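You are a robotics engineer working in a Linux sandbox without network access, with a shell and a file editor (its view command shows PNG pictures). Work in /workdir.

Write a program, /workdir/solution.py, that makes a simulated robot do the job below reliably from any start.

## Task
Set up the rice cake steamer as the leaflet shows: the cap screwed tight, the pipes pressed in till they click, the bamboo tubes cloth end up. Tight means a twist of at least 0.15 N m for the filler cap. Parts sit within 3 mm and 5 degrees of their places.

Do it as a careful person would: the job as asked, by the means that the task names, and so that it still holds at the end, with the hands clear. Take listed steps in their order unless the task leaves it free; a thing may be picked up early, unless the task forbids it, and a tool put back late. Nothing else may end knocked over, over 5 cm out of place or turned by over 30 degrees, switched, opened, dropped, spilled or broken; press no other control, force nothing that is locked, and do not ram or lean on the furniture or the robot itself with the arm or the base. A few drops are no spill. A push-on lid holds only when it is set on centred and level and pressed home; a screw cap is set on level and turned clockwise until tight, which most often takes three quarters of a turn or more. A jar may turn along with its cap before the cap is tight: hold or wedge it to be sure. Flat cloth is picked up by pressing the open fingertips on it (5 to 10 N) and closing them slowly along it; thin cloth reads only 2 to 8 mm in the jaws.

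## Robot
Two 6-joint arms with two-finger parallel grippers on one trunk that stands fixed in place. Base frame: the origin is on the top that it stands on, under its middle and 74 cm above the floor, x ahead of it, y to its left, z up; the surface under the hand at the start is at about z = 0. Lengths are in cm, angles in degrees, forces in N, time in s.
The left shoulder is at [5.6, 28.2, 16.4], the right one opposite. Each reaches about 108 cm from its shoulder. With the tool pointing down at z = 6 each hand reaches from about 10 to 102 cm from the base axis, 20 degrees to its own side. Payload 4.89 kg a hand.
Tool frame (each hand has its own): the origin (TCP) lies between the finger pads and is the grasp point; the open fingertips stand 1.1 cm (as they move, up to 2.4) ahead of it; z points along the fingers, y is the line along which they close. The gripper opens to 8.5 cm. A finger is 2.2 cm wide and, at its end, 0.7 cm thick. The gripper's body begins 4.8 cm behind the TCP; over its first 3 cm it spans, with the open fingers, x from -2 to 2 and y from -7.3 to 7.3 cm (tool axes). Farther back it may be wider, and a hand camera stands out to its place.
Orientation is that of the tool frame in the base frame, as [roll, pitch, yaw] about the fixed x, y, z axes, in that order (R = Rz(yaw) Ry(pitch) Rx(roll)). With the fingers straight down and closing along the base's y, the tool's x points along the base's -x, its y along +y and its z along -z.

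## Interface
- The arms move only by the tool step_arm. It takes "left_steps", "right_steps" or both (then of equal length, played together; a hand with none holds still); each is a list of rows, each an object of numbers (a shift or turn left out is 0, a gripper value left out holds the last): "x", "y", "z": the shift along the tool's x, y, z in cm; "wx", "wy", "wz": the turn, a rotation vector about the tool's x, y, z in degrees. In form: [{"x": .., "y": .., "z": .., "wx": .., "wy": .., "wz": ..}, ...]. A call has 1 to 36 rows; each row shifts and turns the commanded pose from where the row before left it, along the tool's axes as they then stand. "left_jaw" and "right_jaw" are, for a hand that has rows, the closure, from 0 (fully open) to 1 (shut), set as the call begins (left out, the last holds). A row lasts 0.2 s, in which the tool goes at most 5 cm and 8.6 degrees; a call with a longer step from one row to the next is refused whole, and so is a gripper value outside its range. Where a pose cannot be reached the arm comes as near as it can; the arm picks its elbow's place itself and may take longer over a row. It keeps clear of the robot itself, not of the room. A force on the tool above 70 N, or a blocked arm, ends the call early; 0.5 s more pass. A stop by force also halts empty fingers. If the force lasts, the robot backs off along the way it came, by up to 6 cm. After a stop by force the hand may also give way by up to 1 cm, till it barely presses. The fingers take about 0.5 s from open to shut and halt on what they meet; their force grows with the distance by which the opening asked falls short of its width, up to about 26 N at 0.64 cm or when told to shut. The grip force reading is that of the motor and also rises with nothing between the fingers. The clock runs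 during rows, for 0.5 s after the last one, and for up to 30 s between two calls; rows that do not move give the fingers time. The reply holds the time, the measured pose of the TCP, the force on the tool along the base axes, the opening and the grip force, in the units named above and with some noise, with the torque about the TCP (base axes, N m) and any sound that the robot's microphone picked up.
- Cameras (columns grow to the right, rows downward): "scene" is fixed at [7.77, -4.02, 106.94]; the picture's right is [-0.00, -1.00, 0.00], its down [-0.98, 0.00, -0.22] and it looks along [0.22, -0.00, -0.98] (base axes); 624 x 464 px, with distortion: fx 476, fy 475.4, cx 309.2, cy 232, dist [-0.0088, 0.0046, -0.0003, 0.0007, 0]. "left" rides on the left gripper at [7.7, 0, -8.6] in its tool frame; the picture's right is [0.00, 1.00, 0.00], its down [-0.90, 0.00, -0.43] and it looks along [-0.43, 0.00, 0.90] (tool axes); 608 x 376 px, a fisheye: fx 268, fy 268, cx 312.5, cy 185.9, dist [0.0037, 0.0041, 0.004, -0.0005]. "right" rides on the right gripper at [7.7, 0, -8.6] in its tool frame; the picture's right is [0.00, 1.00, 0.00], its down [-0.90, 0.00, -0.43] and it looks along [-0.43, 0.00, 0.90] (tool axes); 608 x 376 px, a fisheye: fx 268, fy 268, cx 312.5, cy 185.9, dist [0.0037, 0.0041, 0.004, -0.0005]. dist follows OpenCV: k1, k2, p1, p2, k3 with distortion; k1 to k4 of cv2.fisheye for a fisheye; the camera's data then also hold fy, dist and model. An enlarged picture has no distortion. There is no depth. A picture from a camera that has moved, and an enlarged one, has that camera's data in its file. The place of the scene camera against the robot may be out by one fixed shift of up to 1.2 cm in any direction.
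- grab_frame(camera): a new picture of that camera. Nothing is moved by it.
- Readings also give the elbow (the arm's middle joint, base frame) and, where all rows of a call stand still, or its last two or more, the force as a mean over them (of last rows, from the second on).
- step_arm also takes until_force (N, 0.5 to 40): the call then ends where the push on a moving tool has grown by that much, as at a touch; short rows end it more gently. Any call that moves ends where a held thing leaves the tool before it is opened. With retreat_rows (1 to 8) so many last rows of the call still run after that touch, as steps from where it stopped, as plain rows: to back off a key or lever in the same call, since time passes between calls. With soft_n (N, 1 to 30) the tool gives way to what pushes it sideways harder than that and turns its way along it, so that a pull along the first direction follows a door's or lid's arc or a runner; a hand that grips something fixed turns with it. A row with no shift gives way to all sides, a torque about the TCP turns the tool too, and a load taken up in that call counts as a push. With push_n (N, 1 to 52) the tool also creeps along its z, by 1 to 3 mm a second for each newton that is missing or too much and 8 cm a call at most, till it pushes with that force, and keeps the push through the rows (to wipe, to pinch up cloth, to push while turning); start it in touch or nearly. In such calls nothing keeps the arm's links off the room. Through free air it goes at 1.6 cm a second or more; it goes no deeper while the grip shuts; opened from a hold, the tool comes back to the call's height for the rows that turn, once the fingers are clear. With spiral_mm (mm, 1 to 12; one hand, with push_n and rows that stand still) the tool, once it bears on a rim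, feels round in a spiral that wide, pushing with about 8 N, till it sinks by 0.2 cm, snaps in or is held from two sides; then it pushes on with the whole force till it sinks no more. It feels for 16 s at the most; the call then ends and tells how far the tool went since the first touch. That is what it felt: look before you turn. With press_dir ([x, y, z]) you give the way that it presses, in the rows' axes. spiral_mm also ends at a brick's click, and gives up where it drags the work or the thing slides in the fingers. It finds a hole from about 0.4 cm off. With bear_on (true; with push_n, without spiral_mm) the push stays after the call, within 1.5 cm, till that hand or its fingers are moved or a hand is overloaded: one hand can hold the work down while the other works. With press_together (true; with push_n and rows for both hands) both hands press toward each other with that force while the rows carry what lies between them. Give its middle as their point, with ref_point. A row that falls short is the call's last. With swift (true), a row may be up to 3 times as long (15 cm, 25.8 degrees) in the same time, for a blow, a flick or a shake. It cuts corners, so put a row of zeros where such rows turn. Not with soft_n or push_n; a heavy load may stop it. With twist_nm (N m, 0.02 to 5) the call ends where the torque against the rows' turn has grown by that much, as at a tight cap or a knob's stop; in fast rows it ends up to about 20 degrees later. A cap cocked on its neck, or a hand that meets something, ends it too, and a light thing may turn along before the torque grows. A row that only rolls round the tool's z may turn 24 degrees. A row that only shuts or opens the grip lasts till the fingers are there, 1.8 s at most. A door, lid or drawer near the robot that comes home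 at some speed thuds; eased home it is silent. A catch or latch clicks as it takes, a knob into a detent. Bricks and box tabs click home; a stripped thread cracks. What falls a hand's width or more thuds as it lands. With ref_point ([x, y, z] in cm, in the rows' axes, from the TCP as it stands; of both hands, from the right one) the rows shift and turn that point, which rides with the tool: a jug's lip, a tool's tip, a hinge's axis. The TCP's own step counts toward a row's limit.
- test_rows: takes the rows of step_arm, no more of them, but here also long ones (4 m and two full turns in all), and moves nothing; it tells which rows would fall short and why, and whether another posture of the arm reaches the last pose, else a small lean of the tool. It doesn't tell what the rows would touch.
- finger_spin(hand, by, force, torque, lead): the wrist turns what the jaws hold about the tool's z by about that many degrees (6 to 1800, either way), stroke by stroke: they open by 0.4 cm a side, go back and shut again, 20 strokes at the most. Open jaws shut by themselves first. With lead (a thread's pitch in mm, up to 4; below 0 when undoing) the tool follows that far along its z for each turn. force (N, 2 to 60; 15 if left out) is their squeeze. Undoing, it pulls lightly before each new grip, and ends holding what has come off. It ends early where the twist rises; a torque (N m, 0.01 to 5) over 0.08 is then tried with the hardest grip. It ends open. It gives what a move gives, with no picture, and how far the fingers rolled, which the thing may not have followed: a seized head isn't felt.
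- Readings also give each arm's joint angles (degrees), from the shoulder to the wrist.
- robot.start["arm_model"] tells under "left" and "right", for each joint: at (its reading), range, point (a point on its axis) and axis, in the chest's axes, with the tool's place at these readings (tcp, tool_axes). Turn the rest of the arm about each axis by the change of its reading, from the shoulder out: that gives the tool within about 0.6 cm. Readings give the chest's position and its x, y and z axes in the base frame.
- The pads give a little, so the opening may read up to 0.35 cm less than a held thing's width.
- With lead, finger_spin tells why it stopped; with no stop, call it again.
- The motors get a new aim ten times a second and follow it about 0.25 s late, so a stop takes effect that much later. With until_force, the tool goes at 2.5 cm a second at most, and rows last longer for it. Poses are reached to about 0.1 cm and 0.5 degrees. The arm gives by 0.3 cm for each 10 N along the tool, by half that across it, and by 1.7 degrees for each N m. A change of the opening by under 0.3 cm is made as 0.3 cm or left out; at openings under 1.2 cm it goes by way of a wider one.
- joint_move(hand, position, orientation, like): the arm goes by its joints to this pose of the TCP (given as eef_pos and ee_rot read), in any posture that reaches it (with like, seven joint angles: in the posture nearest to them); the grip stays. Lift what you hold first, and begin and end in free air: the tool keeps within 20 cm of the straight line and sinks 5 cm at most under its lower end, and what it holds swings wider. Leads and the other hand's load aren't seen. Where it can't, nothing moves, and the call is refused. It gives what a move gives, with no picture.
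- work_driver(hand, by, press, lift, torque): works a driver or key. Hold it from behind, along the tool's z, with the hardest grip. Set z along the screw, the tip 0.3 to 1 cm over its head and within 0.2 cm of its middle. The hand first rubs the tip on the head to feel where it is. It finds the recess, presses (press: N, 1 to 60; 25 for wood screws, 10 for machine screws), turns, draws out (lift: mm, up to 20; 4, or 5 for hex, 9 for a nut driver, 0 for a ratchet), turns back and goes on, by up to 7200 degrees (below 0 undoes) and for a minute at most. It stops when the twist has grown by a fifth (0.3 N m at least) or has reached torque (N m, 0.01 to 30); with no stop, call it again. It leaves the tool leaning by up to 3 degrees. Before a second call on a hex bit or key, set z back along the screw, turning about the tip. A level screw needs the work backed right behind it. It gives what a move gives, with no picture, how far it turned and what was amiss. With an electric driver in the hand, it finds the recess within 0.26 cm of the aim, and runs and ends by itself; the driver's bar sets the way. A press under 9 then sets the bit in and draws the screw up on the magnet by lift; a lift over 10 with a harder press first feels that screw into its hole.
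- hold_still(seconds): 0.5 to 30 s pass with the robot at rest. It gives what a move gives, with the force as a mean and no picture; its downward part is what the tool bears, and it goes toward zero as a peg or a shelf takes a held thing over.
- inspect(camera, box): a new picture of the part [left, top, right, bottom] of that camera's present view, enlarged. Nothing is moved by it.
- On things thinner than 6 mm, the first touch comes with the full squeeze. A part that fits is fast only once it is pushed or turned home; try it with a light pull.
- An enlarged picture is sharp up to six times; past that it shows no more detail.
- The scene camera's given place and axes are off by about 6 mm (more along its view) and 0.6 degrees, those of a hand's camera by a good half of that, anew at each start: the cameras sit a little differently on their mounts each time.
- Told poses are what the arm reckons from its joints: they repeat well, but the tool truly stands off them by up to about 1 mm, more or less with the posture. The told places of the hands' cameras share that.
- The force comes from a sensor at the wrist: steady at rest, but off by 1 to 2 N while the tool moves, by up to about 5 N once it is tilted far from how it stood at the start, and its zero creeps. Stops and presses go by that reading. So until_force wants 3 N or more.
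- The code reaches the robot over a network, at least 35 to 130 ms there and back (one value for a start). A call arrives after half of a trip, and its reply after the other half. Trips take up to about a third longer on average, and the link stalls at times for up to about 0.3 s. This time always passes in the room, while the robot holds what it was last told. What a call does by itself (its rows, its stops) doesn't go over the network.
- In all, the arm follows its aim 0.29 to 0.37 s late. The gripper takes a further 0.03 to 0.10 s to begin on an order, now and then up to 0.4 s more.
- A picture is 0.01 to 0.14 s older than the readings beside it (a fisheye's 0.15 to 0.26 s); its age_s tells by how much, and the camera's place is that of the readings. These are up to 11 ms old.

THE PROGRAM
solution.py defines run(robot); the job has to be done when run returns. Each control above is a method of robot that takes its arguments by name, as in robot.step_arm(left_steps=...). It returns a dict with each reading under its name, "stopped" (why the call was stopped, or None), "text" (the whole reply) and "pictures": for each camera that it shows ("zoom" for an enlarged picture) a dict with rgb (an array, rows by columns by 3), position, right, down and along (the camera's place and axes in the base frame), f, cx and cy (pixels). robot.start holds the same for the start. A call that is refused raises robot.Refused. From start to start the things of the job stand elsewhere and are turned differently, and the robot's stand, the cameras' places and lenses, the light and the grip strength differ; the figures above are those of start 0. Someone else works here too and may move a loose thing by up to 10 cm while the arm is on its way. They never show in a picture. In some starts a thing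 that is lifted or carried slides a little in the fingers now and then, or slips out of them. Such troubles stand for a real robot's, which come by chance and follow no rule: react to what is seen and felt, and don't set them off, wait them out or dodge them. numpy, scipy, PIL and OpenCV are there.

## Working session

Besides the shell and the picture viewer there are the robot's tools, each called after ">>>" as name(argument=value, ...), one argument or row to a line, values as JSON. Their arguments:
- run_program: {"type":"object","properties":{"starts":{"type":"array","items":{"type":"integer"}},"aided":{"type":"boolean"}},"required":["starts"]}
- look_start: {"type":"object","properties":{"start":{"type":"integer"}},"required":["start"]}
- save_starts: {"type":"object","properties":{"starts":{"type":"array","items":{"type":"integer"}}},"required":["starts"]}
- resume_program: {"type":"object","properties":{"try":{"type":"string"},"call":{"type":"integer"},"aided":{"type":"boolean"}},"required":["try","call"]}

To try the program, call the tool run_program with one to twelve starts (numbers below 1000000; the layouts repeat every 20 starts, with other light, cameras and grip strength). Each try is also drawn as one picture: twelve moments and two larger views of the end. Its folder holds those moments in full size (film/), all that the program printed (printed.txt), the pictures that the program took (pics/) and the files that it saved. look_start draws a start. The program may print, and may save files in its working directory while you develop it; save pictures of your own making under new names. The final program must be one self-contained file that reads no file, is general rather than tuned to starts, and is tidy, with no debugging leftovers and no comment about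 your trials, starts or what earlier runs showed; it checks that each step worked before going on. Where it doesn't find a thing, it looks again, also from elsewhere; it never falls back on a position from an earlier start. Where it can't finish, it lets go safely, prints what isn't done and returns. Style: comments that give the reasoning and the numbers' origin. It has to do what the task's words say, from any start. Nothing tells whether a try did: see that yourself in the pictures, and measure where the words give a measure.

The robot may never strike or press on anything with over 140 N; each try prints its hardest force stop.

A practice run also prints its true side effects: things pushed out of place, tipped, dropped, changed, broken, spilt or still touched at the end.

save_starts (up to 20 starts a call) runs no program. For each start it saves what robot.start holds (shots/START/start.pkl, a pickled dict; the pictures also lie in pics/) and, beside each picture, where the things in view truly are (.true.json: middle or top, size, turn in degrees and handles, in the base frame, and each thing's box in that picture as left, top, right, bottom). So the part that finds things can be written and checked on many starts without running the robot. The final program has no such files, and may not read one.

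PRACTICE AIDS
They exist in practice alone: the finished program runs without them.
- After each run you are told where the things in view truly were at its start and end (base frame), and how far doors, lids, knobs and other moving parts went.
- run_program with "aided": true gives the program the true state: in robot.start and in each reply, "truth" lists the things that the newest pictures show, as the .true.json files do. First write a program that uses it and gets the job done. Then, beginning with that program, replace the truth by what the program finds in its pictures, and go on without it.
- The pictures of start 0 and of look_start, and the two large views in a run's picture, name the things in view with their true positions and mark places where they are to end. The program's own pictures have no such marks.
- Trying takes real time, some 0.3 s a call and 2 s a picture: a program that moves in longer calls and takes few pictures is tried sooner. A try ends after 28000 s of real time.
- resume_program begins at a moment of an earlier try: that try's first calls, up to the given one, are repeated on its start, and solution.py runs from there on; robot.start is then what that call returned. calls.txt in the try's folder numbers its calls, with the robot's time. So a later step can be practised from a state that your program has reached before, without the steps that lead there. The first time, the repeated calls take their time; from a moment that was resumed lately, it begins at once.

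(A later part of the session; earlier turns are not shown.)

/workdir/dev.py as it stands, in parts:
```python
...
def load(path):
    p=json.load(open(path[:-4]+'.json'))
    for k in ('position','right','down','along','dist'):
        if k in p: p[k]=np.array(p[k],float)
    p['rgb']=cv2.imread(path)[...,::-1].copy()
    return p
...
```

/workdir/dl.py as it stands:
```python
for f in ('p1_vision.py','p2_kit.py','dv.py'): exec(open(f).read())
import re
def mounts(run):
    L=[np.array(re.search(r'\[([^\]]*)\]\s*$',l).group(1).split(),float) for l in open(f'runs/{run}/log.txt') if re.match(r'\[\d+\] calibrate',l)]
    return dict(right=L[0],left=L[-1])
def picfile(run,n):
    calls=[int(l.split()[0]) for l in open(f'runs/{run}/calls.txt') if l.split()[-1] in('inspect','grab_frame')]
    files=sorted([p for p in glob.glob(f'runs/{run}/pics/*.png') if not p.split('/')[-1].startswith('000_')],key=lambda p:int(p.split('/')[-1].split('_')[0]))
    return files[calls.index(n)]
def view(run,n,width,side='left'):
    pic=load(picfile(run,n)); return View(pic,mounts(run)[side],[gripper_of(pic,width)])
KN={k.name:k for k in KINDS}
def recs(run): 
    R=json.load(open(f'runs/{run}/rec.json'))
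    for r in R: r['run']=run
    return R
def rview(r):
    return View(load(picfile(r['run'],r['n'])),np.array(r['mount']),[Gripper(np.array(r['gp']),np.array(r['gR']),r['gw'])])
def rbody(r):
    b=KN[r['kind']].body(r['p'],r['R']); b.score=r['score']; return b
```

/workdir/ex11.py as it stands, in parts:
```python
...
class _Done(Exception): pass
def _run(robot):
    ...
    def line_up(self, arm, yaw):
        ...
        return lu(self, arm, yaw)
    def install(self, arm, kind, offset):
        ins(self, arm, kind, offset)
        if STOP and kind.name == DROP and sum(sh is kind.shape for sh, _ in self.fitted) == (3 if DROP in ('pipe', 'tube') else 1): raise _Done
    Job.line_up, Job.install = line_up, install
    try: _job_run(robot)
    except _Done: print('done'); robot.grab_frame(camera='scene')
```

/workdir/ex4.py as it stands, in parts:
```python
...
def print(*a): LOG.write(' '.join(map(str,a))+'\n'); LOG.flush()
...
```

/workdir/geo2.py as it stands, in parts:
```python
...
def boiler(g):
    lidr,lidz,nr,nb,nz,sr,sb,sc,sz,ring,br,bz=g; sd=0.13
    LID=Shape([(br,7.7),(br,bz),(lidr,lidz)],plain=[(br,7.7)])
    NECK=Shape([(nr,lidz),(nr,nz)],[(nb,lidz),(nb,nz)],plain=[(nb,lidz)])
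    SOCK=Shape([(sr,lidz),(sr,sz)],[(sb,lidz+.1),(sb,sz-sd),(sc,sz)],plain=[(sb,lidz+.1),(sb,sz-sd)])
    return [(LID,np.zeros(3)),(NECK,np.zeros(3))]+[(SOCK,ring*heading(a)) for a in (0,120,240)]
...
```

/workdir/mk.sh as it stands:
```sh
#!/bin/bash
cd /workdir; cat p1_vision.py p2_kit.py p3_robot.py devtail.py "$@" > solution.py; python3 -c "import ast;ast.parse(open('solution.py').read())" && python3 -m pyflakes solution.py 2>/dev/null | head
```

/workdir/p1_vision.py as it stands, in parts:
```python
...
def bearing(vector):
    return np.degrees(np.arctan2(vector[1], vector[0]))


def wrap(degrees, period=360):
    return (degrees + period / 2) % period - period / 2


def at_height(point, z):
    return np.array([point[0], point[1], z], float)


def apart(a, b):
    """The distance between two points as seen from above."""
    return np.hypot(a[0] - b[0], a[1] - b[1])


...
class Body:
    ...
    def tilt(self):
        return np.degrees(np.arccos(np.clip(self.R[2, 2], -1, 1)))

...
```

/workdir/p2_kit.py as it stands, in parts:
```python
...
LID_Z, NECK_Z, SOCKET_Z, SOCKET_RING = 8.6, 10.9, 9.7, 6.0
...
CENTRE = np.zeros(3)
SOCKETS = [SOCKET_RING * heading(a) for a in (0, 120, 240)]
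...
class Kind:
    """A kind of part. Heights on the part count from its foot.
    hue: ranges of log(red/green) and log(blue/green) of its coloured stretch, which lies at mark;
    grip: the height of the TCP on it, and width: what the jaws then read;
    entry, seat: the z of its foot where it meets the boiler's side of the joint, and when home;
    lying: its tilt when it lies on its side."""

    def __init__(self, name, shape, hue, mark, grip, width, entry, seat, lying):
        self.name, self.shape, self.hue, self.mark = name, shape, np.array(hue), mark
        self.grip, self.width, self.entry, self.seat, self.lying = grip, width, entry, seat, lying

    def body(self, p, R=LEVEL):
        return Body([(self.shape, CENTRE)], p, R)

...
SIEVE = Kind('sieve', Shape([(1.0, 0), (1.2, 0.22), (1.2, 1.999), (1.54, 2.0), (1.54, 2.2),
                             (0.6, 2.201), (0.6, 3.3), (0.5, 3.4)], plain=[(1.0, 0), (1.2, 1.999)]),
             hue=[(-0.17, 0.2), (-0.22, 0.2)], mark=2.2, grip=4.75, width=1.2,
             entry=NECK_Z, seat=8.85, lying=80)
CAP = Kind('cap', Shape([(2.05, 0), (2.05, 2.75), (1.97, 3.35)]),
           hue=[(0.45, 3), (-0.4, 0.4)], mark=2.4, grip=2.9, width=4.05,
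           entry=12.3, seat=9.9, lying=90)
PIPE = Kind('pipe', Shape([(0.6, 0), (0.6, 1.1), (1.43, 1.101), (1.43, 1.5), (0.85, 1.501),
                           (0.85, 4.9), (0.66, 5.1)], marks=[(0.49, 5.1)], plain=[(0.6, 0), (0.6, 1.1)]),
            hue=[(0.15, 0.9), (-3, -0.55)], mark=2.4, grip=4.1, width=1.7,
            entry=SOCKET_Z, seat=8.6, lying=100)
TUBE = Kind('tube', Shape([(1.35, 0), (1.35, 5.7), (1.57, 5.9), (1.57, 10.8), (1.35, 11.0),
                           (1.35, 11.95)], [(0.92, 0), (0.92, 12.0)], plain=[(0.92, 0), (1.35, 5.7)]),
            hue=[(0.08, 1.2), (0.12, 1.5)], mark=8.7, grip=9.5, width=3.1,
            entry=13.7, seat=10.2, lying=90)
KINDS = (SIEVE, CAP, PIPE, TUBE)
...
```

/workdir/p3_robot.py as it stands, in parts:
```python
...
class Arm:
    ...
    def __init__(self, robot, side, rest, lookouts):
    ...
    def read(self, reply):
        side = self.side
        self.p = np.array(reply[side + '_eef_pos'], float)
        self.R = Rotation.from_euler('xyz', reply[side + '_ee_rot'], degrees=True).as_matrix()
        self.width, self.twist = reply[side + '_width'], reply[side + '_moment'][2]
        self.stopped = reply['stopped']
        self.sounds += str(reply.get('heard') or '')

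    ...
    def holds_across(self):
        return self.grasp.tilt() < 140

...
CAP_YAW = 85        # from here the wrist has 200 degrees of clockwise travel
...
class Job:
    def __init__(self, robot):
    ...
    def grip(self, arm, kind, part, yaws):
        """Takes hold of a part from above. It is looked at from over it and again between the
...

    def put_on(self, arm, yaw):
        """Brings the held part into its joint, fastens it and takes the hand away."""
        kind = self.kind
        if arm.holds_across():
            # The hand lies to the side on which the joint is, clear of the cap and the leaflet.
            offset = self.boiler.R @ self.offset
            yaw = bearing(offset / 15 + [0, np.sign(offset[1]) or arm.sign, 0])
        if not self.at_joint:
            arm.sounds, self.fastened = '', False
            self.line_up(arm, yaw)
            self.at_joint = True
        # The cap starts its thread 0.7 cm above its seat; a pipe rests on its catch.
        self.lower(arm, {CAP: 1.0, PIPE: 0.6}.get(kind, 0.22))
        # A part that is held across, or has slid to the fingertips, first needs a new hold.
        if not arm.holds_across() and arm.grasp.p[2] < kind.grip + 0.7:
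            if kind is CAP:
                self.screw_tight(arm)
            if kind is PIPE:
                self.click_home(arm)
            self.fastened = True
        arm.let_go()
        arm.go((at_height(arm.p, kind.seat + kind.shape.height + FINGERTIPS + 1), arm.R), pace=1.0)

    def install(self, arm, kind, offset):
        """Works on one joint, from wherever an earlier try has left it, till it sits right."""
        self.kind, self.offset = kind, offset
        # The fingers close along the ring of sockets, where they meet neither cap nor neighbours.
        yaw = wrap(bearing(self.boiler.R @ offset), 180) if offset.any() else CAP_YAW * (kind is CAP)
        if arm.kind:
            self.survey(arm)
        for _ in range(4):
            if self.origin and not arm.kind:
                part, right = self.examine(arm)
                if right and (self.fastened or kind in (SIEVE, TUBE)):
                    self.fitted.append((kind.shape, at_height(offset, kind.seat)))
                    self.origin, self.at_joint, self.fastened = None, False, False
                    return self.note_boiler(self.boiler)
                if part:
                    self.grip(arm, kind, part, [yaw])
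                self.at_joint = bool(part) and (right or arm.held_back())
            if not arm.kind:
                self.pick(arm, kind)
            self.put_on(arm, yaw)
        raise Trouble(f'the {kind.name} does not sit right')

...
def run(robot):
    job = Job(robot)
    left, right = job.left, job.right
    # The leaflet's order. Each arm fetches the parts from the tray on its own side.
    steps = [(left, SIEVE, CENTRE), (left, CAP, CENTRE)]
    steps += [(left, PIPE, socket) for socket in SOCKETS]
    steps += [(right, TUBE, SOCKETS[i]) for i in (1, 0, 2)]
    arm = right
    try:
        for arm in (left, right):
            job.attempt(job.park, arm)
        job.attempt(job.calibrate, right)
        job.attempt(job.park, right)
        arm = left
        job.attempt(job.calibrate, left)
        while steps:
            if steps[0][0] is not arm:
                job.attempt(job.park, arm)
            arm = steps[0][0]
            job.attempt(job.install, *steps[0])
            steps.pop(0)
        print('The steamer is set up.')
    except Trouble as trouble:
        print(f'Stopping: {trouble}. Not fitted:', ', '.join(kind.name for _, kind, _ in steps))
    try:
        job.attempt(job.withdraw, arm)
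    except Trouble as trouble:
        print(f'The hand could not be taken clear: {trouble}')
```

>>> run_program(
  starts=[8,9,10,11],
  aided=true,
)

```text
start 8: the program ran to its end; ended at 1551 s after 788 calls; force stops 0; side effects: none; picture: runs/035_start8/film.png
truly, at the start (base frame, cm): tin boiler middle [33.8, -8.0, 5.5], turned -85.0 degrees; bamboo tube middle [36.8, -30.9, 6.4], turned -87.0 degrees; bamboo tube middle [37.3, -39.4, 6.4], turned -87.0 degrees; bamboo tube middle [37.8, -47.9, 6.4], turned -87.0 degrees; filler sieve middle [30.4, 20.7, 2.1], turned -102.0 degrees; steam pipe middle [44.1, 31.5, 3.1], turned -102.0 degrees; steam pipe middle [42.3, 23.2, 3.1], turned -102.0 degrees; steam pipe middle [40.5, 14.9, 3.1], turned -102.0 degrees; filler cap middle [32.6, 30.4, 2.1], turned -102.0 degrees; steamer leaflet middle [65.6, -8.4, 13.3], turned -90.0 degrees; beige parts tray middle [38.3, 24.1, 0.8], turned -102.0 degrees; yellow t-shirt middle [51.0, 53.3, 2.6], its own corners (two of the hem, then the upper outer ends) [[47.5, 55.0, 0.2], [46.1, 53.1, 0.2], [50.9, 44.6, 0.1], [42.3, 63.0, 0.1]], the middle of its top edge [52.0, 58.6, 0.2], 24% lying open
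truly, at the end (base frame, cm): tin boiler middle [33.8, -8.1, 5.5], turned -85.0 degrees; bamboo tube middle [36.8, -30.9, 6.4], turned -87.0 degrees; bamboo tube middle [37.3, -39.4, 6.4], turned -87.0 degrees; bamboo tube middle [37.8, -47.9, 6.4], turned -87.0 degrees; steam pipe middle [30.3, -3.2, 11.2], turned -158.0 degrees; steam pipe middle [39.8, -7.6, 11.2], turned -97.0 degrees; steam pipe middle [54.8, 1.1, 1.2], turned -163.0 degrees; filler cap middle [33.8, -8.1, 11.6], turned 148.0 degrees; beige peg tray middle [37.3, -39.4, 1.1], turned -87.0 degrees; yellow t-shirt middle [51.0, 53.3, 2.6], its own corners (two of the hem, then the upper outer ends) [[47.5, 55.0, 0.2], [46.1, 53.1, 0.2], [50.9, 44.6, 0.1], [42.3, 63.0, 0.1]], the middle of its top edge [52.0, 58.6, 0.2], 24% lying open; beige parts tray middle [38.3, 24.1, 0.8], turned -102.0 degrees
the pipe slipped out of the fingers; trying again
no loose pipe is to be seen; trying again
no loose pipe is to be seen; trying again
no loose pipe is to be seen; trying again
no loose pipe is to be seen; trying again
no loose pipe is to be seen; trying again
Stopping: no loose pipe is to be seen. Not fitted: pipe, tube, tube, tube

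start 9: the program ran to its end; ended at 648 s after 367 calls; force stops 0; side effects: bumbong pipe is still touched; picture: runs/035_start9/film.png
truly, at the start (base frame, cm): tin boiler middle [31.1, -12.7, 5.5], turned -93.0 degrees; bamboo tube middle [31.5, -35.4, 6.4], turned -90.0 degrees; bamboo tube middle [31.5, -43.9, 6.4], turned -90.0 degrees; bamboo tube middle [31.4, -52.4, 6.4], turned -90.0 degrees; filler sieve middle [25.4, 15.2, 2.1], turned -101.0 degrees; steam pipe middle [38.8, 26.4, 3.1], turned -101.0 degrees; steam pipe middle [37.1, 18.0, 3.1], turned -101.0 degrees; steam pipe middle [35.5, 9.7, 3.1], turned -101.0 degrees; filler cap middle [27.3, 25.1, 2.1], turned -101.0 degrees; steamer leaflet middle [60.6, -13.4, 13.3], turned -90.0 degrees; beige parts tray middle [33.2, 18.8, 0.8], turned -101.0 degrees; yellow t-shirt middle [46.0, 48.3, 2.6], its own corners (two of the hem, then the upper outer ends) [[42.5, 50.0, 0.2], [41.1, 48.1, 0.2], [45.9, 39.6, 0.1], [37.3, 58.0, 0.1]], the middle of its top edge [47.0, 53.6, 0.2], 24% lying open; beige peg tray middle [31.5, -43.9, 1.1], turned -90.0 degrees
truly, at the end (base frame, cm): tin boiler middle [31.0, -12.8, 5.5], turned -94.0 degrees; bamboo tube middle [31.5, -35.4, 6.4], turned -90.0 degrees; bamboo tube middle [31.5, -43.9, 6.4], turned -90.0 degrees; bamboo tube middle [31.4, -52.4, 6.4], turned -90.0 degrees; steam pipe middle [28.1, -16.5, 20.2], turned 130.0 degrees; steam pipe middle [28.4, -7.4, 11.2], turned -165.0 degrees; steam pipe middle [37.0, -13.2, 11.2], turned -105.0 degrees; filler cap middle [31.0, -12.8, 11.6], turned 149.0 degrees; beige peg tray middle [31.5, -43.9, 1.1], turned -90.0 degrees; steamer leaflet middle [60.6, -13.4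, 13.3], turned -90.0 degrees; beige parts tray middle [33.2, 18.8, 0.8], turned -101.0 degrees
the pipe slipped out of the fingers; trying again
the left hand fell short of [ 27. -20.  20.]; trying again
the left hand fell short of [ 31. -13.  30.]; trying again
the left hand fell short of [ 31. -13.  30.]; trying again
the left hand fell short of [ 31. -13.  30.]; trying again
the left hand fell short of [ 31. -13.  30.]; trying again
Stopping: the left hand fell short of [ 31. -13.  30.]. Not fitted: pipe, tube, tube, tube
the left hand fell short of [46. 13. 20.]; trying again
the left hand fell short of [46. 13. 20.]; trying again
the left hand fell short of [46. 13. 20.]; trying again
the left hand fell short of [46. 13. 20.]; trying again
the left hand fell short of [46. 13. 20.]; trying again
The hand could not be taken clear: the left hand fell short of [46. 13. 20.]

start 10: the program ran to its end; ended at 628 s after 273 calls; force stops 0; side effects: none; picture: runs/035_start10/film.png
truly, at the start (base frame, cm): tin boiler middle [31.1, -13.9, 5.5], turned -95.0 degrees; bamboo tube middle [30.6, -36.1, 6.4], turned -83.0 degrees; bamboo tube middle [31.8, -44.5, 6.4], turned -83.0 degrees; bamboo tube middle [32.9, -52.9, 6.4], turned -83.0 degrees; filler sieve middle [27.3, 13.5, 2.1], turned -97.0 degrees; steam pipe middle [39.8, 25.7, 3.1], turned -97.0 degrees; steam pipe middle [38.8, 17.2, 3.1], turned -97.0 degrees; steam pipe middle [37.8, 8.8, 3.1], turned -97.0 degrees; filler cap middle [28.4, 23.5, 2.1], turned -97.0 degrees; steamer leaflet middle [60.6, -13.4, 13.3], turned -90.0 degrees; beige parts tray middle [34.8, 17.7, 0.8], turned -97.0 degrees; yellow t-shirt middle [46.0, 48.3, 2.6], its own corners (two of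 the hem, then the upper outer ends) [[42.5, 50.0, 0.2], [41.1, 48.1, 0.2], [45.9, 39.6, 0.1], [37.3, 58.0, 0.1]], the middle of its top edge [47.0, 53.6, 0.2], 24% lying open; beige peg tray middle [31.8, -44.5, 1.1], turned -83.0 degrees
truly, at the end (base frame, cm): tin boiler middle [29.0, -13.2, 5.5], turned -97.0 degrees; bamboo tube middle [30.6, -36.1, 6.4], turned -83.0 degrees; bamboo tube middle [31.8, -44.5, 6.4], turned -83.0 degrees; bamboo tube middle [32.9, -52.9, 6.4], turned -83.0 degrees; steam pipe middle [39.8, 25.7, 3.1], turned -97.0 degrees; steam pipe middle [32.9, -14.4, 9.7], turned 175.0 degrees; steam pipe middle [37.8, 8.8, 3.1], turned -97.0 degrees; filler cap middle [29.0, -13.2, 11.6], turned 166.0 degrees; beige peg tray middle [31.8, -44.5, 1.1], turned -83.0 degrees; yellow t-shirt middle [46.0, 48.3, 2.6], its own corners (two of the hem, then the upper outer ends) [[42.5, 50.0, 0.2], [41.1, 48.1, 0.2], [45.9, 39.6, 0.1], [37.3, 58.0, 0.1]], the middle of its top edge [47.0, 53.6, 0.2], 24% lying open
the pipe slipped out of the fingers; trying again
the jaws read 0.0 cm, which is not the pipe; trying again
something was in the way of the left hand; trying again
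something was in the way of the left hand; trying again
something was in the way of the left hand; trying again
Stopping: something was in the way of the left hand. Not fitted: pipe, pipe, pipe, tube, tube, tube

start 11: the program ran to its end; ended at 1220 s after 683 calls; force stops 0; side effects: none; picture: runs/035_start11/film.png
truly, at the start (base frame, cm): tin boiler middle [32.6, -8.0, 5.5], turned -90.0 degrees; bamboo tube middle [32.8, -29.6, 6.4], turned -87.0 degrees; bamboo tube middle [33.2, -38.1, 6.4], turned -87.0 degrees; bamboo tube middle [33.6, -46.6, 6.4], turned -87.0 degrees; filler sieve middle [26.1, 20.1, 2.1], turned -102.0 degrees; steam pipe middle [39.7, 31.0, 3.1], turned -102.0 degrees; steam pipe middle [37.9, 22.7, 3.1], turned -102.0 degrees; steam pipe middle [36.1, 14.4, 3.1], turned -102.0 degrees; filler cap middle [28.2, 29.9, 2.1], turned -102.0 degrees; steamer leaflet middle [60.6, -8.4, 13.3], turned -90.0 degrees; yellow t-shirt middle [46.0, 53.3, 2.6], its own corners (two of the hem, then the upper outer ends) [[42.5, 55.0, 0.2], [41.1, 53.1, 0.2], [45.9, 44.6, 0.1], [37.3, 63.0, 0.1]], the middle of its top edge [47.0, 58.6, 0.2], 24% lying open; beige peg tray middle [33.2, -38.1, 1.1], turned -87.0 degrees
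truly, at the end (base frame, cm): tin boiler middle [32.5, -8.1, 5.5], turned -90.0 degrees; bamboo tube middle [32.8, -29.6, 6.4], turned -87.0 degrees; bamboo tube middle [33.2, -38.1, 6.4], turned -87.0 degrees; bamboo tube middle [33.6, -46.6, 6.4], turned -87.0 degrees; steam pipe middle [38.5, -8.1, 11.2], turned -103.0 degrees; steam pipe middle [29.6, -2.8, 11.2], turned -163.0 degrees; steam pipe middle [50.2, 4.1, 1.2], turned -5.0 degrees; filler cap middle [32.5, -8.1, 11.6], turned 163.0 degrees; beige peg tray middle [33.2, -38.1, 1.1], turned -87.0 degrees; yellow t-shirt middle [46.0, 53.3, 2.6], its own corners (two of the hem, then the upper outer ends) [[42.5, 55.0, 0.2], [41.1, 53.1, 0.2], [45.9, 44.6, 0.1], [37.3, 63.0, 0.1]], the middle of its top edge [47.0, 58.6, 0.2], 24% lying open; beige parts tray middle [34.0, 23.5, 0.8], turned -102.0 degrees
the pipe slipped out of the fingers; trying again
something was in the way of the left hand; trying again
something was in the way of the left hand; trying again
something was in the way of the left hand; trying again
something was in the way of the left hand; trying again
the jaws read 0.0 cm, which is not the pipe; trying again
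Stopping: something was in the way of the left hand. Not fitted: pipe, tube, tube, tube
```

```bash
cd /workdir && cat > lg2.sh <<'E'
#!/bin/bash
# lg2.sh RUNDIR FROM TO [cols]
awk -F'[][]' -v a=$2 -v b=$3 '$2>=a && $2<=b' runs/$1/log.txt | cut -c1-${4:-190}
E
chmod +x lg2.sh; for s in 9 10 11; do echo == $s; awk '/DROP/{f=1} f' runs/035_start$s/log.txt | grep -av "  fit \|   step\|survey\|None\|look_at" | cut -c1-170 | head -16; done
```

```text
== 9
[149] DROP pipe [37.66  2.69  6.96]
[150] TROUBLE in install the pipe slipped out of the fingers
[152] back_off False
[170] find_standing ('p [35.33  9.71  0.36] tilt 0.5 sc 0.70 ev 101 pipe err [-0.15  0.01 -0.19] ttilt 0 tfoot 0.5 tyaw -101.0', ())
[182] pick pipe grasp [ 0.13 -0.    4.1 ] [-0.01  0.   -1.  ]
[187] compare pipe [-0.03 -0.02  5.19]
[191] compare pipe [-0.    0.05  2.7 ]
[200] compare pipe [ 0.03 -0.01  0.1 ]
[207] examine pipe right True p [ 36.9  -13.14   8.55] tilt 0.9 sc 0.71 ev 103 pipe err [-0.06  0.06 -0.1 ] ttilt 0 tfoot 8.6 tyaw -105.0
[207] install pipe OK
[210] find_standing ('p [37.   18.1   0.39] tilt 0.2 sc 0.63 ev 86 pipe err [-0.09  0.1  -0.16] ttilt 0 tfoot 0.5 tyaw -101.0', ())
[220] pick pipe grasp [0.08 0.   4.13] [-0.01 -0.   -1.  ]
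[225] compare pipe [-0.14  0.17  5.19]
[229] compare pipe [0.05 0.07 2.62]
[239] compare pipe [-0.   -0.04  0.12]
[246] examine pipe right True p [28.29 -7.25  8.47] tilt 0.5 sc 0.74 ev 107 pipe err [-0.09  0.14 -0.18] ttilt 0 tfoot 8.6 tyaw -165.0
== 10
[149] DROP pipe [ 35.55 -12.79   7.  ]
[150] TROUBLE in install the pipe slipped out of the fingers
[152] back_off False
[167] find_near ('p [ 34.42 -12.9   10.1 ] tilt 99.9 sc 0.36 ev 69 pipe err [-0.   -0.07 -0.04] ttilt 100 tfoot 7.3 tyaw -178.0', (array([ 30.96, -13.99,   8.6 ]),))
[177] TROUBLE in pick the jaws read 0.0 cm, which is not the pipe
[177] TROUBLE in install the jaws read 0.0 cm, which is not the pipe
[180] back_off False
[195] find_near ('p [ 34.27 -12.5   10.15] tilt 100.1 sc 0.34 ev 62 pipe err [-0.1  -0.05 -0.  ] ttilt 100 tfoot 7.4 tyaw 173.0', (array([ 30.95, -13.9 ,   8.6 ]),))
[201] TROUBLE in pick something was in the way of the left hand
[201] TROUBLE in install something was in the way of the left hand
[203] back_off False
[218] find_near ('p [ 34.11 -12.23  10.08] tilt 99.5 sc 0.36 ev 72 pipe err [-0.04 -0.1  -0.04] ttilt 100 tfoot 7.3 tyaw 177.0', (array([ 30.5 , -13.62,   8.6 ]),))
[224] TROUBLE in pick something was in the way of the left hand
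[224] TROUBLE in install something was in the way of the left hand
[226] back_off False
[241] find_near ('p [ 33.35 -12.18  10.19] tilt 99.9 sc 0.35 ev 65 pipe err [-0.07 -0.04  0.05] ttilt 100 tfoot 7.4 tyaw 174.0', (array([ 29.96, -13.51,   8.6 ]),))
== 11
[187] DROP pipe [33.12  7.51  6.96]
[188] TROUBLE in install the pipe slipped out of the fingers
[190] back_off False
[208] find_standing ('p [37.91 22.56  0.4 ] tilt 0.0 sc 0.64 ev 88 pipe err [ 0.01 -0.14 -0.15] ttilt 0 tfoot 0.5 tyaw -102.0', ())
[220] pick pipe grasp [0.02 0.   4.11] [-0.01 -0.   -1.  ]
[225] compare pipe [-0.08 -0.02  5.22]
[229] compare pipe [-0.04  0.04  2.71]
[236] compare pipe [-0.   -0.04  0.16]
[243] examine pipe right True p [29.54 -2.84  8.65] tilt 0.1 sc 0.73 ev 104 pipe err [-0.06 -0.04  0.  ] ttilt 0 tfoot 8.6 tyaw -163.0
[243] install pipe OK
[304] find_near ('p [47.44  2.07  1.78] tilt 100.0 sc 0.59 ev 169 pipe err [-0.03 -0.06  0.13] ttilt 100 tfoot -0.9 tyaw 24.0', (array([48.2,  5.6,  0.2]),))
[310] TROUBLE in pick something was in the way of the left hand
[310] TROUBLE in install something was in the way of the left hand
[312] back_off False
[373] find_near ('p [47.47  2.05  1.74] tilt 99.9 sc 0.59 ev 169 pipe err [-0.01 -0.07  0.11] ttilt 100 tfoot -0.9 tyaw 24.0', (array([47.9,  4.4,  0.2]),))
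[379] TROUBLE in pick something was in the way of the left hand
```

```bash
cd /workdir && ./lg2.sh 035_start11 304 312; echo; ./lg2.sh 035_start10 167 178; echo; grep -a "TROUBLE" runs/035_start9/log.txt | head -5; n=$(grep -a "TROUBLE in install the left hand fell" runs/035_start9/log.txt | head -1 | tr -d '[' | cut -d']' -f1); ./lg2.sh 035_start9 $((n-16)) $((n+5)) 230
```

```text
[304]   fit 3 pin_down_fallen from sc 0.48 p [47.44  2.07  1.78] tilt 100.0 sc 0.48 ev 44 pipe err [-0.03 -0.06  0.13] ttilt 100 tfoot -0.9 tyaw 24.0
[304]   fit 3 pin_down_fallen from sc 0.47 p [47.44  2.07  1.78] tilt 100.0 sc 0.48 ev 44 pipe err [-0.03 -0.06  0.13] ttilt 100 tfoot -0.9 tyaw 24.0
[304]   fit 3 pin_down_fallen from sc 0.47 p [47.44  2.07  1.77] tilt 100.0 sc 0.48 ev 43 pipe err [-0.03 -0.06  0.13] ttilt 100 tfoot -0.9 tyaw 24.0
[304]   fit 3 pin_down_fallen from sc 0.28 p [52.07  7.77  2.42] tilt 101.7 sc 0.32 ev 15 pipe err [1.27 3.29 0.71] ttilt 100 tfoot -0.9 tyaw 24.0
[304]   fit 3 pin_down_fallen from sc 0.26 p [51.92  6.97  1.56] tilt 96.5 sc 0.24 ev 6 pipe err [1.19 3.17 0.08] ttilt 100 tfoot -0.9 tyaw 24.0
[304] find_near ('p [47.44  2.07  1.78] tilt 100.0 sc 0.59 ev 169 pipe err [-0.03 -0.06  0.13] ttilt 100 tfoot -0.9 tyaw 24.0', (array([48.2,  5.6,  0.2]),))
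[306]    step l 22 {'left_jaw': 0.6235294117647059} [49.8, 8.85, 18.09] [-179.9, 35.0, 70.7] F [0.2, -0.2, -1.2] Mz -0.04 w 3.16 0.1 ['head pan, tilt: [-9.6, 62.4]']
[307]    step l 24 {'until_force': 6} [49.82, 8.85, 7.6] [-179.9, 35.0, 70.7] F [0.1, -0.2, -0.7] Mz -0.02 w 3.16 0.1 ['head pan, tilt: [-9.6, 62.4]']
[308]    step l 2 {} [49.81, 8.86, 7.61] [-179.9, 34.9, 70.7] F [0.2, 0.5, -0.8] Mz -0.01 w 3.16 0.0 ['head pan, tilt: [-9.6, 62.4]']
[309]    step l 11 {'until_force': 6} [49.64, 8.3, 6.83] [-179.9, 34.9, 70.7] F [0.0, -0.3, -0.8] Mz -0.02 w 3.16 0.1 ['head pan, tilt: [-9.6, 62.4]', 'stopped in row 4 (left hand): the forc
[310]    step l 2 {} [49.63, 8.31, 6.82] [-179.9, 34.9, 70.7] F [0.2, -0.4, -1.4] Mz -0.05 w 3.16 0.1 ['head pan, tilt: [-9.6, 62.4]']
[310] TROUBLE in pick something was in the way of the left hand
[310] TROUBLE in install something was in the way of the left hand
[311]    step l 4 {'left_jaw': 0.5105882352941176} [49.62, 8.31, 6.82] [179.5, 34.9, 70.3] F [0.4, 0.1, -1.3] Mz -0.06 w 4.15 0.1 ['head pan, tilt: [-9.6, 62.4]']
[312]    step l 14 {} [49.71, 8.3, 18.13] [179.5, 34.9, 70.4] F [0.4, -0.2, -1.4] Mz -0.05 w 4.15 0.0 ['head pan, tilt: [-9.6, 62.4]']
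[312] back_off False

[167]   fit 3 pin_down_fallen from sc 0.35 p [ 34.41 -12.9   10.1 ] tilt 99.9 sc 0.40 ev 27 pipe err [-0.   -0.07 -0.04] ttilt 100 tfoot 7.3 tyaw -178.0
[167]   fit 3 pin_down_fallen from sc 0.34 p [ 34.42 -12.9   10.1 ] tilt 99.9 sc 0.40 ev 27 pipe err [-0.   -0.07 -0.04] ttilt 100 tfoot 7.3 tyaw -178.0
[167]   fit 3 pin_down_fallen from sc 0.34 p [ 34.42 -12.9   10.1 ] tilt 99.9 sc 0.40 ev 27 pipe err [ 0.   -0.07 -0.04] ttilt 100 tfoot 7.3 tyaw -178.0
[167]   fit 3 pin_down_fallen from sc 0.19 p [ 30.72 -14.58  10.54] tilt 99.7 sc 0.11 ev -13 pipe err [-6.32 -0.59  0.41] ttilt 100 tfoot 7.3 tyaw -178.0
[167]   fit 3 pin_down_fallen from sc 0.18 p [ 30.91 -14.8   10.24] tilt 101.7 sc 0.15 ev -7 pipe err [-6.27 -0.54  0.03] ttilt 100 tfoot 7.3 tyaw -178.0
[167] find_near ('p [ 34.42 -12.9   10.1 ] tilt 99.9 sc 0.36 ev 69 pipe err [-0.   -0.07 -0.04] ttilt 100 tfoot 7.3 tyaw -178.0', (array([ 30.96, -13.99,   8.6 ]),))
[169]    step l 15 {'left_jaw': 0.6235294117647059} [35.23, -16.75, 17.66] [-179.8, -10.0, 101.0] F [0.5, 0.2, -0.5] Mz 0.04 w 3.19 0.0 
[170]    step l 3 {'until_force': 6} [35.18, -16.81, 16.69] [179.8, -9.9, 101.1] F [-0.2, 0.2, -0.3] Mz 0.02 w 3.19 0.0 
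[171]    step l 2 {} [35.17, -16.8, 16.7] [179.7, -9.9, 101.1] F [-0.5, 0.4, -0.2] Mz 0.0 w 3.19 0.0 
[172]    step l 11 {'until_force': 6} [35.07, -16.13, 12.18] [-179.8, -10.0, 101.1] F [2.2, -2.3, 1.9] Mz 0.06 w 3.19 0.1 
[173]    step l 2 {} [35.07, -16.13, 12.16] [-179.8, -10.0, 101.1] F [2.1, -2.1, 1.6] Mz 0.06 w 3.19 0.1 
[174]    step l 7 {'until_force': 4} [35.08, -16.11, 11.98] [-179.9, -10.0, 101.1] F [2.7, -1.2, 0.7] Mz 0.04 w 3.19 0.0 ['stopped in row 5 (left hand): the force on the tool changed by as m
[175]    step l 2 {} [35.03, -16.07, 11.98] [-179.9, -9.8, 101.3] F [2.2, -3.4, 0.1] Mz 0.11 w 3.19 0.0 
[176]    step l 3 {} [35.07, -16.01, 12.05] [180.0, -9.9, 101.2] F [2.2, -2.7, -1.9] Mz 0.06 w 3.19 0.1 
[177]    step l 4 {'left_jaw': 1.0} [35.05, -16.06, 12.68] [179.7, -10.1, 101.3] F [-0.1, 1.3, 11.1] Mz 0.01 w 0.0 26.8 
[177] TROUBLE in pick the jaws read 0.0 cm, which is not the pipe
[177] TROUBLE in install the jaws read 0.0 cm, which is not the pipe
[178]    step l 4 {'left_jaw': 0.6470588235294117} [35.05, -16.06, 12.7] [179.7, -10.1, 101.3] F [0.7, 0.7, -0.9] Mz 0.01 w 3.0 0.0 

[150] TROUBLE in install the pipe slipped out of the fingers
[329] TROUBLE in install the left hand fell short of [ 27. -20.  20.]
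[332] TROUBLE in survey the left hand fell short of [ 31. -13.  30.]
[332] TROUBLE in install the left hand fell short of [ 31. -13.  30.]
[335] TROUBLE in survey the left hand fell short of [ 31. -13.  30.]
[313]    step l 33 {'until_force': 6} [46.06, 12.11, 4.84] [-179.9, 10.2, 90.4] F [-0.2, -0.3, -0.5] Mz 0.02 w 1.68 28.8 
[314]    step l 2 {} [46.06, 12.11, 4.84] [-179.8, 10.2, 90.4] F [-0.1, -0.1, -0.4] Mz 0.0 w 1.68 28.9 
[315]    step l 11 {'until_force': 4} [46.09, 11.95, 3.83] [-179.9, 10.2, 89.8] F [-0.2, -0.4, 0.9] Mz 0.02 w 1.68 28.7 ['stopped in row 10 (left hand): the force on the tool changed by as muc']
[316]    step l 2 {} [46.09, 11.96, 3.83] [-179.9, 10.2, 89.8] F [-0.2, -0.3, 0.7] Mz 0.01 w 1.68 28.8 
[317]    step l 4 {'left_jaw': 0.6376470588235295} [46.09, 11.96, 3.82] [-179.9, 10.2, 89.8] F [-0.1, -0.2, 0.0] Mz 0.01 w 3.08 0.1 
[318]    step l 11 {'left_jaw': 0.6235294117647059} [46.19, 15.85, 18.18] [-179.9, 35.0, 90.0] F [-0.5, -0.8, -0.8] Mz 0.01 w 3.08 0.2 
[319]    step l 24 {'until_force': 6} [46.15, 15.96, 7.71] [-179.8, 34.9, 90.0] F [-0.4, -1.3, -0.1] Mz -0.01 w 3.08 0.0 
[320]    step l 2 {} [46.16, 15.96, 7.73] [-179.9, 34.9, 90.0] F [-0.4, -1.5, 0.0] Mz 0.01 w 3.08 0.1 
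[321]    step l 11 {'until_force': 6} [45.96, 13.42, 3.98] [-179.8, 34.9, 90.0] F [-0.2, -0.6, -0.3] Mz -0.01 w 3.08 0.1 
[322]    step l 2 {} [45.97, 13.43, 3.98] [-179.8, 34.9, 90.0] F [0.1, -0.4, -0.3] Mz -0.02 w 3.08 0.1 
[323]    step l 7 {'until_force': 4} [46.09, 12.94, 3.62] [179.9, 34.9, 89.8] F [-0.5, -1.5, 1.0] Mz 0.01 w 3.08 0.1 ['stopped in row 7 (left hand): the force on the tool changed by as much']
[324]    step l 2 {} [46.08, 12.97, 3.62] [179.9, 34.9, 89.8] F [-0.2, -1.3, 0.9] Mz 0.01 w 3.08 0.1 
[325]    step l 3 {} [46.05, 12.97, 3.78] [179.9, 34.9, 89.3] F [-0.2, -0.7, -0.6] Mz -0.02 w 3.08 0.1 
[326]    step l 4 {'left_jaw': 1.0} [46.05, 12.97, 3.78] [179.9, 34.9, 89.3] F [-0.5, -1.1, -0.4] Mz 0.0 w 1.68 28.4 
[327]    step l 6 {} [46.07, 12.99, 6.28] [179.9, 34.9, 89.3] F [-0.5, -1.1, -1.3] Mz -0.01 w 1.68 29.3 
[327] pick pipe grasp [-2.42  0.    3.76] [ 0.91 -0.   -0.42]
[328]    step l 21 {} [27.74, -19.23, 20.07] [180.0, -62.3, 80.9] F [1.9, -0.9, -0.3] Mz 0.26 w 1.68 28.8 
[329]    step l 3 {} [27.73, -19.24, 20.06] [180.0, -62.2, 80.9] F [1.9, -0.8, -0.4] Mz 0.25 w 1.68 28.2 
[329] TROUBLE in install the left hand fell short of [ 27. -20.  20.]
[330]    step l 3 {} [27.72, -19.23, 20.22] [180.0, -62.2, 80.9] F [1.6, -0.6, -0.7] Mz 0.22 w 1.68 28.4 
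[330] back_off False
[331]    step l 27 {} [27.72, -18.99, 21.3] [179.9, -62.2, 80.9] F [1.8, -0.2, -0.8] Mz 0.22 w 1.68 28.9 
[332]    step l 23 {} [27.82, -18.82, 21.56] [179.7, -60.3, 84.0] F [1.3, -0.5, -0.7] Mz 0.15 w 1.68 28.8 
[332] TROUBLE in survey the left hand fell short of [ 31. -13.  30.]
[332] TROUBLE in install the left hand fell short of [ 31. -13.  30.]
[333]    step l 3 {} [27.82, -18.82, 21.57] [179.6, -60.3, 84.0] F [1.5, -0.7, -0.9] Mz 0.17 w 1.68 28.8 
[333] back_off False
[334]    step l 25 {} [27.83, -18.8, 21.66] [179.6, -60.3, 84.0] F [1.6, -0.4, -1.1] Mz 0.18 w 1.68 28.4 
```

```bash
cd /workdir && python3 - <<'E'
import json,glob
f=sorted(glob.glob('shots/11/pics/*scene*.true.json'))
t=json.load(open(f[0])); t=t if isinstance(t,list) else t.get('things',t)
for x in t:
    if any(k in x['name'] for k in ('leaflet','tray','boiler')): print({k:v for k,v in x.items() if k!='box'})
E
cat > t.py <<'E'
exec(open('dl.py').read())
calls=[l.split() for l in open('runs/035_start11/calls.txt')]
ns=[int(c[0]) for c in calls if c[-1] in('inspect','grab_frame') and 280<int(c[0])<306]
print([(c[0],c[-1]) for c in calls if int(c[0]) in ns])
fr=[int(c[0]) for c in calls if c[-1]=='grab_frame' and 243<int(c[0])<306]
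ims=[cv2.imread(picfile('035_start11',n)) for n in (fr[2],fr[3])]
cv2.imwrite('view/m.png',np.hstack(ims))
E
python3 t.py
```

```text
{'name': 'tin boiler', 'centre': [32.6, -8.0, 5.5], 'size': [24.2, 18.0, 10.9], 'yaw': -90.0, 'tilt': 0, 'foot_top_z': [0.0, 10.9]}
{'name': 'steamer leaflet', 'centre': [60.6, -8.4, 13.3], 'size': [42.0, 19.3, 26.5], 'yaw': -90.0, 'tilt': 0, 'foot_top_z': [0.0, 26.5]}
{'name': 'beige peg tray', 'centre': [33.2, -38.1, 1.1], 'size': [28.0, 32.0, 2.2], 'yaw': -87.0, 'tilt': 0, 'foot_top_z': [0.0, 2.2]}
[('282', 'inspect'), ('284', 'inspect'), ('286', 'inspect'), ('288', 'inspect'), ('290', 'inspect'), ('292', 'inspect'), ('294', 'inspect'), ('296', 'inspect'), ('298', 'inspect'), ('300', 'inspect'), ('302', 'inspect'), ('304', 'inspect')]
```

View /workdir/view/m.png

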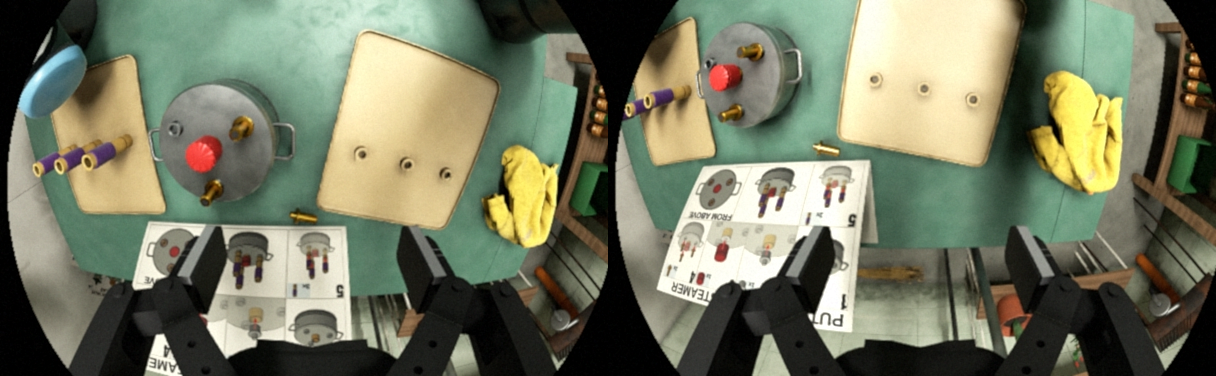

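```bash
cd /workdir && python3 - <<'E'
s=open('p3_robot.py').read()
s=s.replace('''    def put_on(self, arm, yaw):
        """Brings the held part into its joint, fastens it and takes the hand away."""
        kind = self.kind
        if arm.holds_across():
            # The hand lies to the side on which the joint is, clear of the cap and the leaflet.
            offset = self.boiler.R @ self.offset
            yaw = bearing(offset / 15 + [0, np.sign(offset[1]) or arm.sign, 0])
        if not self.at_joint:
            arm.sounds, self.fastened = '', False
            self.line_up(arm, yaw)
''','''    def choose_joint(self, arm):
        """The far sockets come first. That keeps the near one for a part that is held across, as
        the arm cannot lean its hand to the far side."""
        taken = [offset for shape, offset in self.fitted if shape is self.kind.shape]
        free = [o for o in self.kind.joints if all(apart(o, other) > 1 for other in taken)]
        free.sort(key=lambda offset: (self.boiler.R @ offset)[1] * arm.sign)
        self.offset = free[-1 if arm.holds_across() else 0]

    def yaw_at_joint(self, arm):
        """The fingers close along the ring of sockets, where they meet neither cap nor neighbours.
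        A leaning hand lies to its arm's side, clear of the cap and the leaflet."""
        offset = self.boiler.R @ self.offset
        if arm.holds_across():
            return bearing(offset / 15 + [0, arm.sign, 0])
        return wrap(bearing(offset), 180) if offset.any() else CAP_YAW * (self.kind is CAP)

    def put_on(self, arm):
        """Brings the held part into its joint, fastens it and takes the hand away."""
        kind = self.kind
        if not self.at_joint:
            arm.sounds, self.fastened = '', False
            self.choose_joint(arm)
            self.line_up(arm, self.yaw_at_joint(arm))
''')
s=s.replace('''    def install(self, arm, kind, offset):
        """Works on one joint, from wherever an earlier try has left it, till it sits right."""
        self.kind, self.offset = kind, offset
        # The fingers close along the ring of sockets, where they meet neither cap nor neighbours.
        yaw = wrap(bearing(self.boiler.R @ offset), 180) if offset.any() else CAP_YAW * (kind is CAP)
        if arm.kind:
''','''    def install(self, arm, kind):
        """Works on one part, from wherever an earlier try has left it, till it sits right."""
        if not self.origin:
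            self.kind = kind
            self.choose_joint(arm)
        if arm.kind:
''')
s=s.replace("self.fitted.append((kind.shape, at_height(offset, kind.seat)))","self.fitted.append((kind.shape, at_height(self.offset, kind.seat)))")
s=s.replace("self.grip(arm, kind, part, [yaw])","self.grip(arm, kind, part, [self.yaw_at_joint(arm)])")
s=s.replace("self.put_on(arm, yaw)","self.put_on(arm)")
s=s.replace("        return self.grasp.tilt() < 140","        return self.kind and self.grasp.tilt() < 140")
s=s.replace('''    steps = [(left, SIEVE, CENTRE), (left, CAP, CENTRE)]
    steps += [(left, PIPE, socket) for socket in SOCKETS]
    steps += [(right, TUBE, SOCKETS[i]) for i in (1, 0, 2)]
''','''    steps = [(left, SIEVE), (left, CAP)] + [(left, PIPE)] * 3 + [(right, TUBE)] * 3
''')
s=s.replace("for _, kind, _ in steps","for _, kind in steps")
open('p3_robot.py','w').write(s)
s=open('p2_kit.py').read()
s=s.replace("    entry, seat: the z of its foot where it meets the boiler's side of the joint, and when home;\n","    joints: where on the lid such parts belong;\n    entry, seat: the z of its foot where it meets the boiler's side of the joint, and when home;\n")
s=s.replace('''    def __init__(self, name, shape, hue, mark, grip, width, entry, seat, lying):
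        self.name, self.shape, self.hue, self.mark = name, shape, np.array(hue), mark
        self.grip, self.width, self.entry, self.seat, self.lying = grip, width, entry, seat, lying
''','''    def __init__(self, name, shape, hue, mark, grip, width, joints, entry, seat, lying):
        self.name, self.shape, self.hue, self.mark = name, shape, np.array(hue), mark
        self.grip, self.width, self.lying = grip, width, lying
        self.joints, self.entry, self.seat = joints, entry, seat
''')
s=s.replace("entry=NECK_Z,","joints=[CENTRE], entry=NECK_Z,").replace("entry=12.3,","joints=[CENTRE], entry=12.3,").replace("entry=SOCKET_Z,","joints=SOCKETS, entry=SOCKET_Z,").replace("entry=13.7,","joints=SOCKETS, entry=13.7,")
open('p2_kit.py','w').write(s)
s=open('ex11.py').read()
s=s.replace("def install(self, arm, kind, offset):\n        ins(self, arm, kind, offset)","def install(self, arm, kind):\n        ins(self, arm, kind)")
open('ex11.py','w').write(s)
E
./mk.sh; cat st.py | head -40
```

```text
import glob,re,sys,collections,numpy as np
S=collections.defaultdict(list)
for pat in sys.argv[1:]:
  for f in sorted(glob.glob(f'runs/{pat}*/log.txt')):
    out=[];g0=None;ok=0;tw=[];kind='sieve';F=0
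    for l in open(f):
        n=l.split()[0]
        m=re.match(r'\[(\d+)\] (pick|look_at_held) (\w+) grasp \[([^\]]*)\]',l)
        if m:
            g=[float(x) for x in m.group(4).split()]
            if m.group(2)!='pick' and g0 and max(abs(g[2]-g0[2]),abs(g[0]-g0[0]))>0.3: out.append(f'{n}{m.group(3)} dz {g[2]-g0[2]:.1f} dx {g[0]-g0[0]:.1f}')
            g0=g
        if 'TROUBLE in' in l and (not out or not out[-1].startswith(n+'!')): out.append(n+'!'+' '.join(l.split()[4:])[:45])
        if 'spiral' in l: out.append(n+'spiral')
        if 'Traceback' in l: out.append('CRASH')
        if re.search(r'install \w+ OK',l): ok+=1
        if "'push_n': 12" in l: tw.append(float(re.search(r'Mz (\S+)',l).group(1)))
        if "'push_n': 34" in l: out.append(n+'34N')
        if 'right False' in l: out.append(n+'notright')
        m=re.search(r'F \[([^\]]*)\]',l)
        if m: F=max(F,np.linalg.norm([float(x) for x in m.group(1).split(',')]))
        m=re.match(r'\[\d+\] +(fit \d \w+|survey|look_at_held|find|examine) .* sc ([\d.]+) ev \S+ (\w+ )?err \[([^\]]*)\]',l)
        if m and m.group(1) not in('fit 1 look_at_held','fit 1 examine','fit 1 pin_down_boiler'): S[m.group(1),(m.group(3) or '').strip()].append([float(m.group(2))]+[float(x) for x in m.group(4).split()])
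    print(f.split('/')[1],'ok',ok,'twist',max(tw or [0]),'F',round(F),out)
if len(S) and __import__('os').environ.get('V'):
  for k,v in sorted(S.items()):
    v=np.array(v); print(k,len(v),'score',np.percentile(v[:,0],[0,5,50]).round(2),'err med',np.median(v[:,1:],0).round(2),'p95',np.percentile(abs(v[:,1:]-np.median(v[:,1:],0)),95,axis=0).round(2))
```

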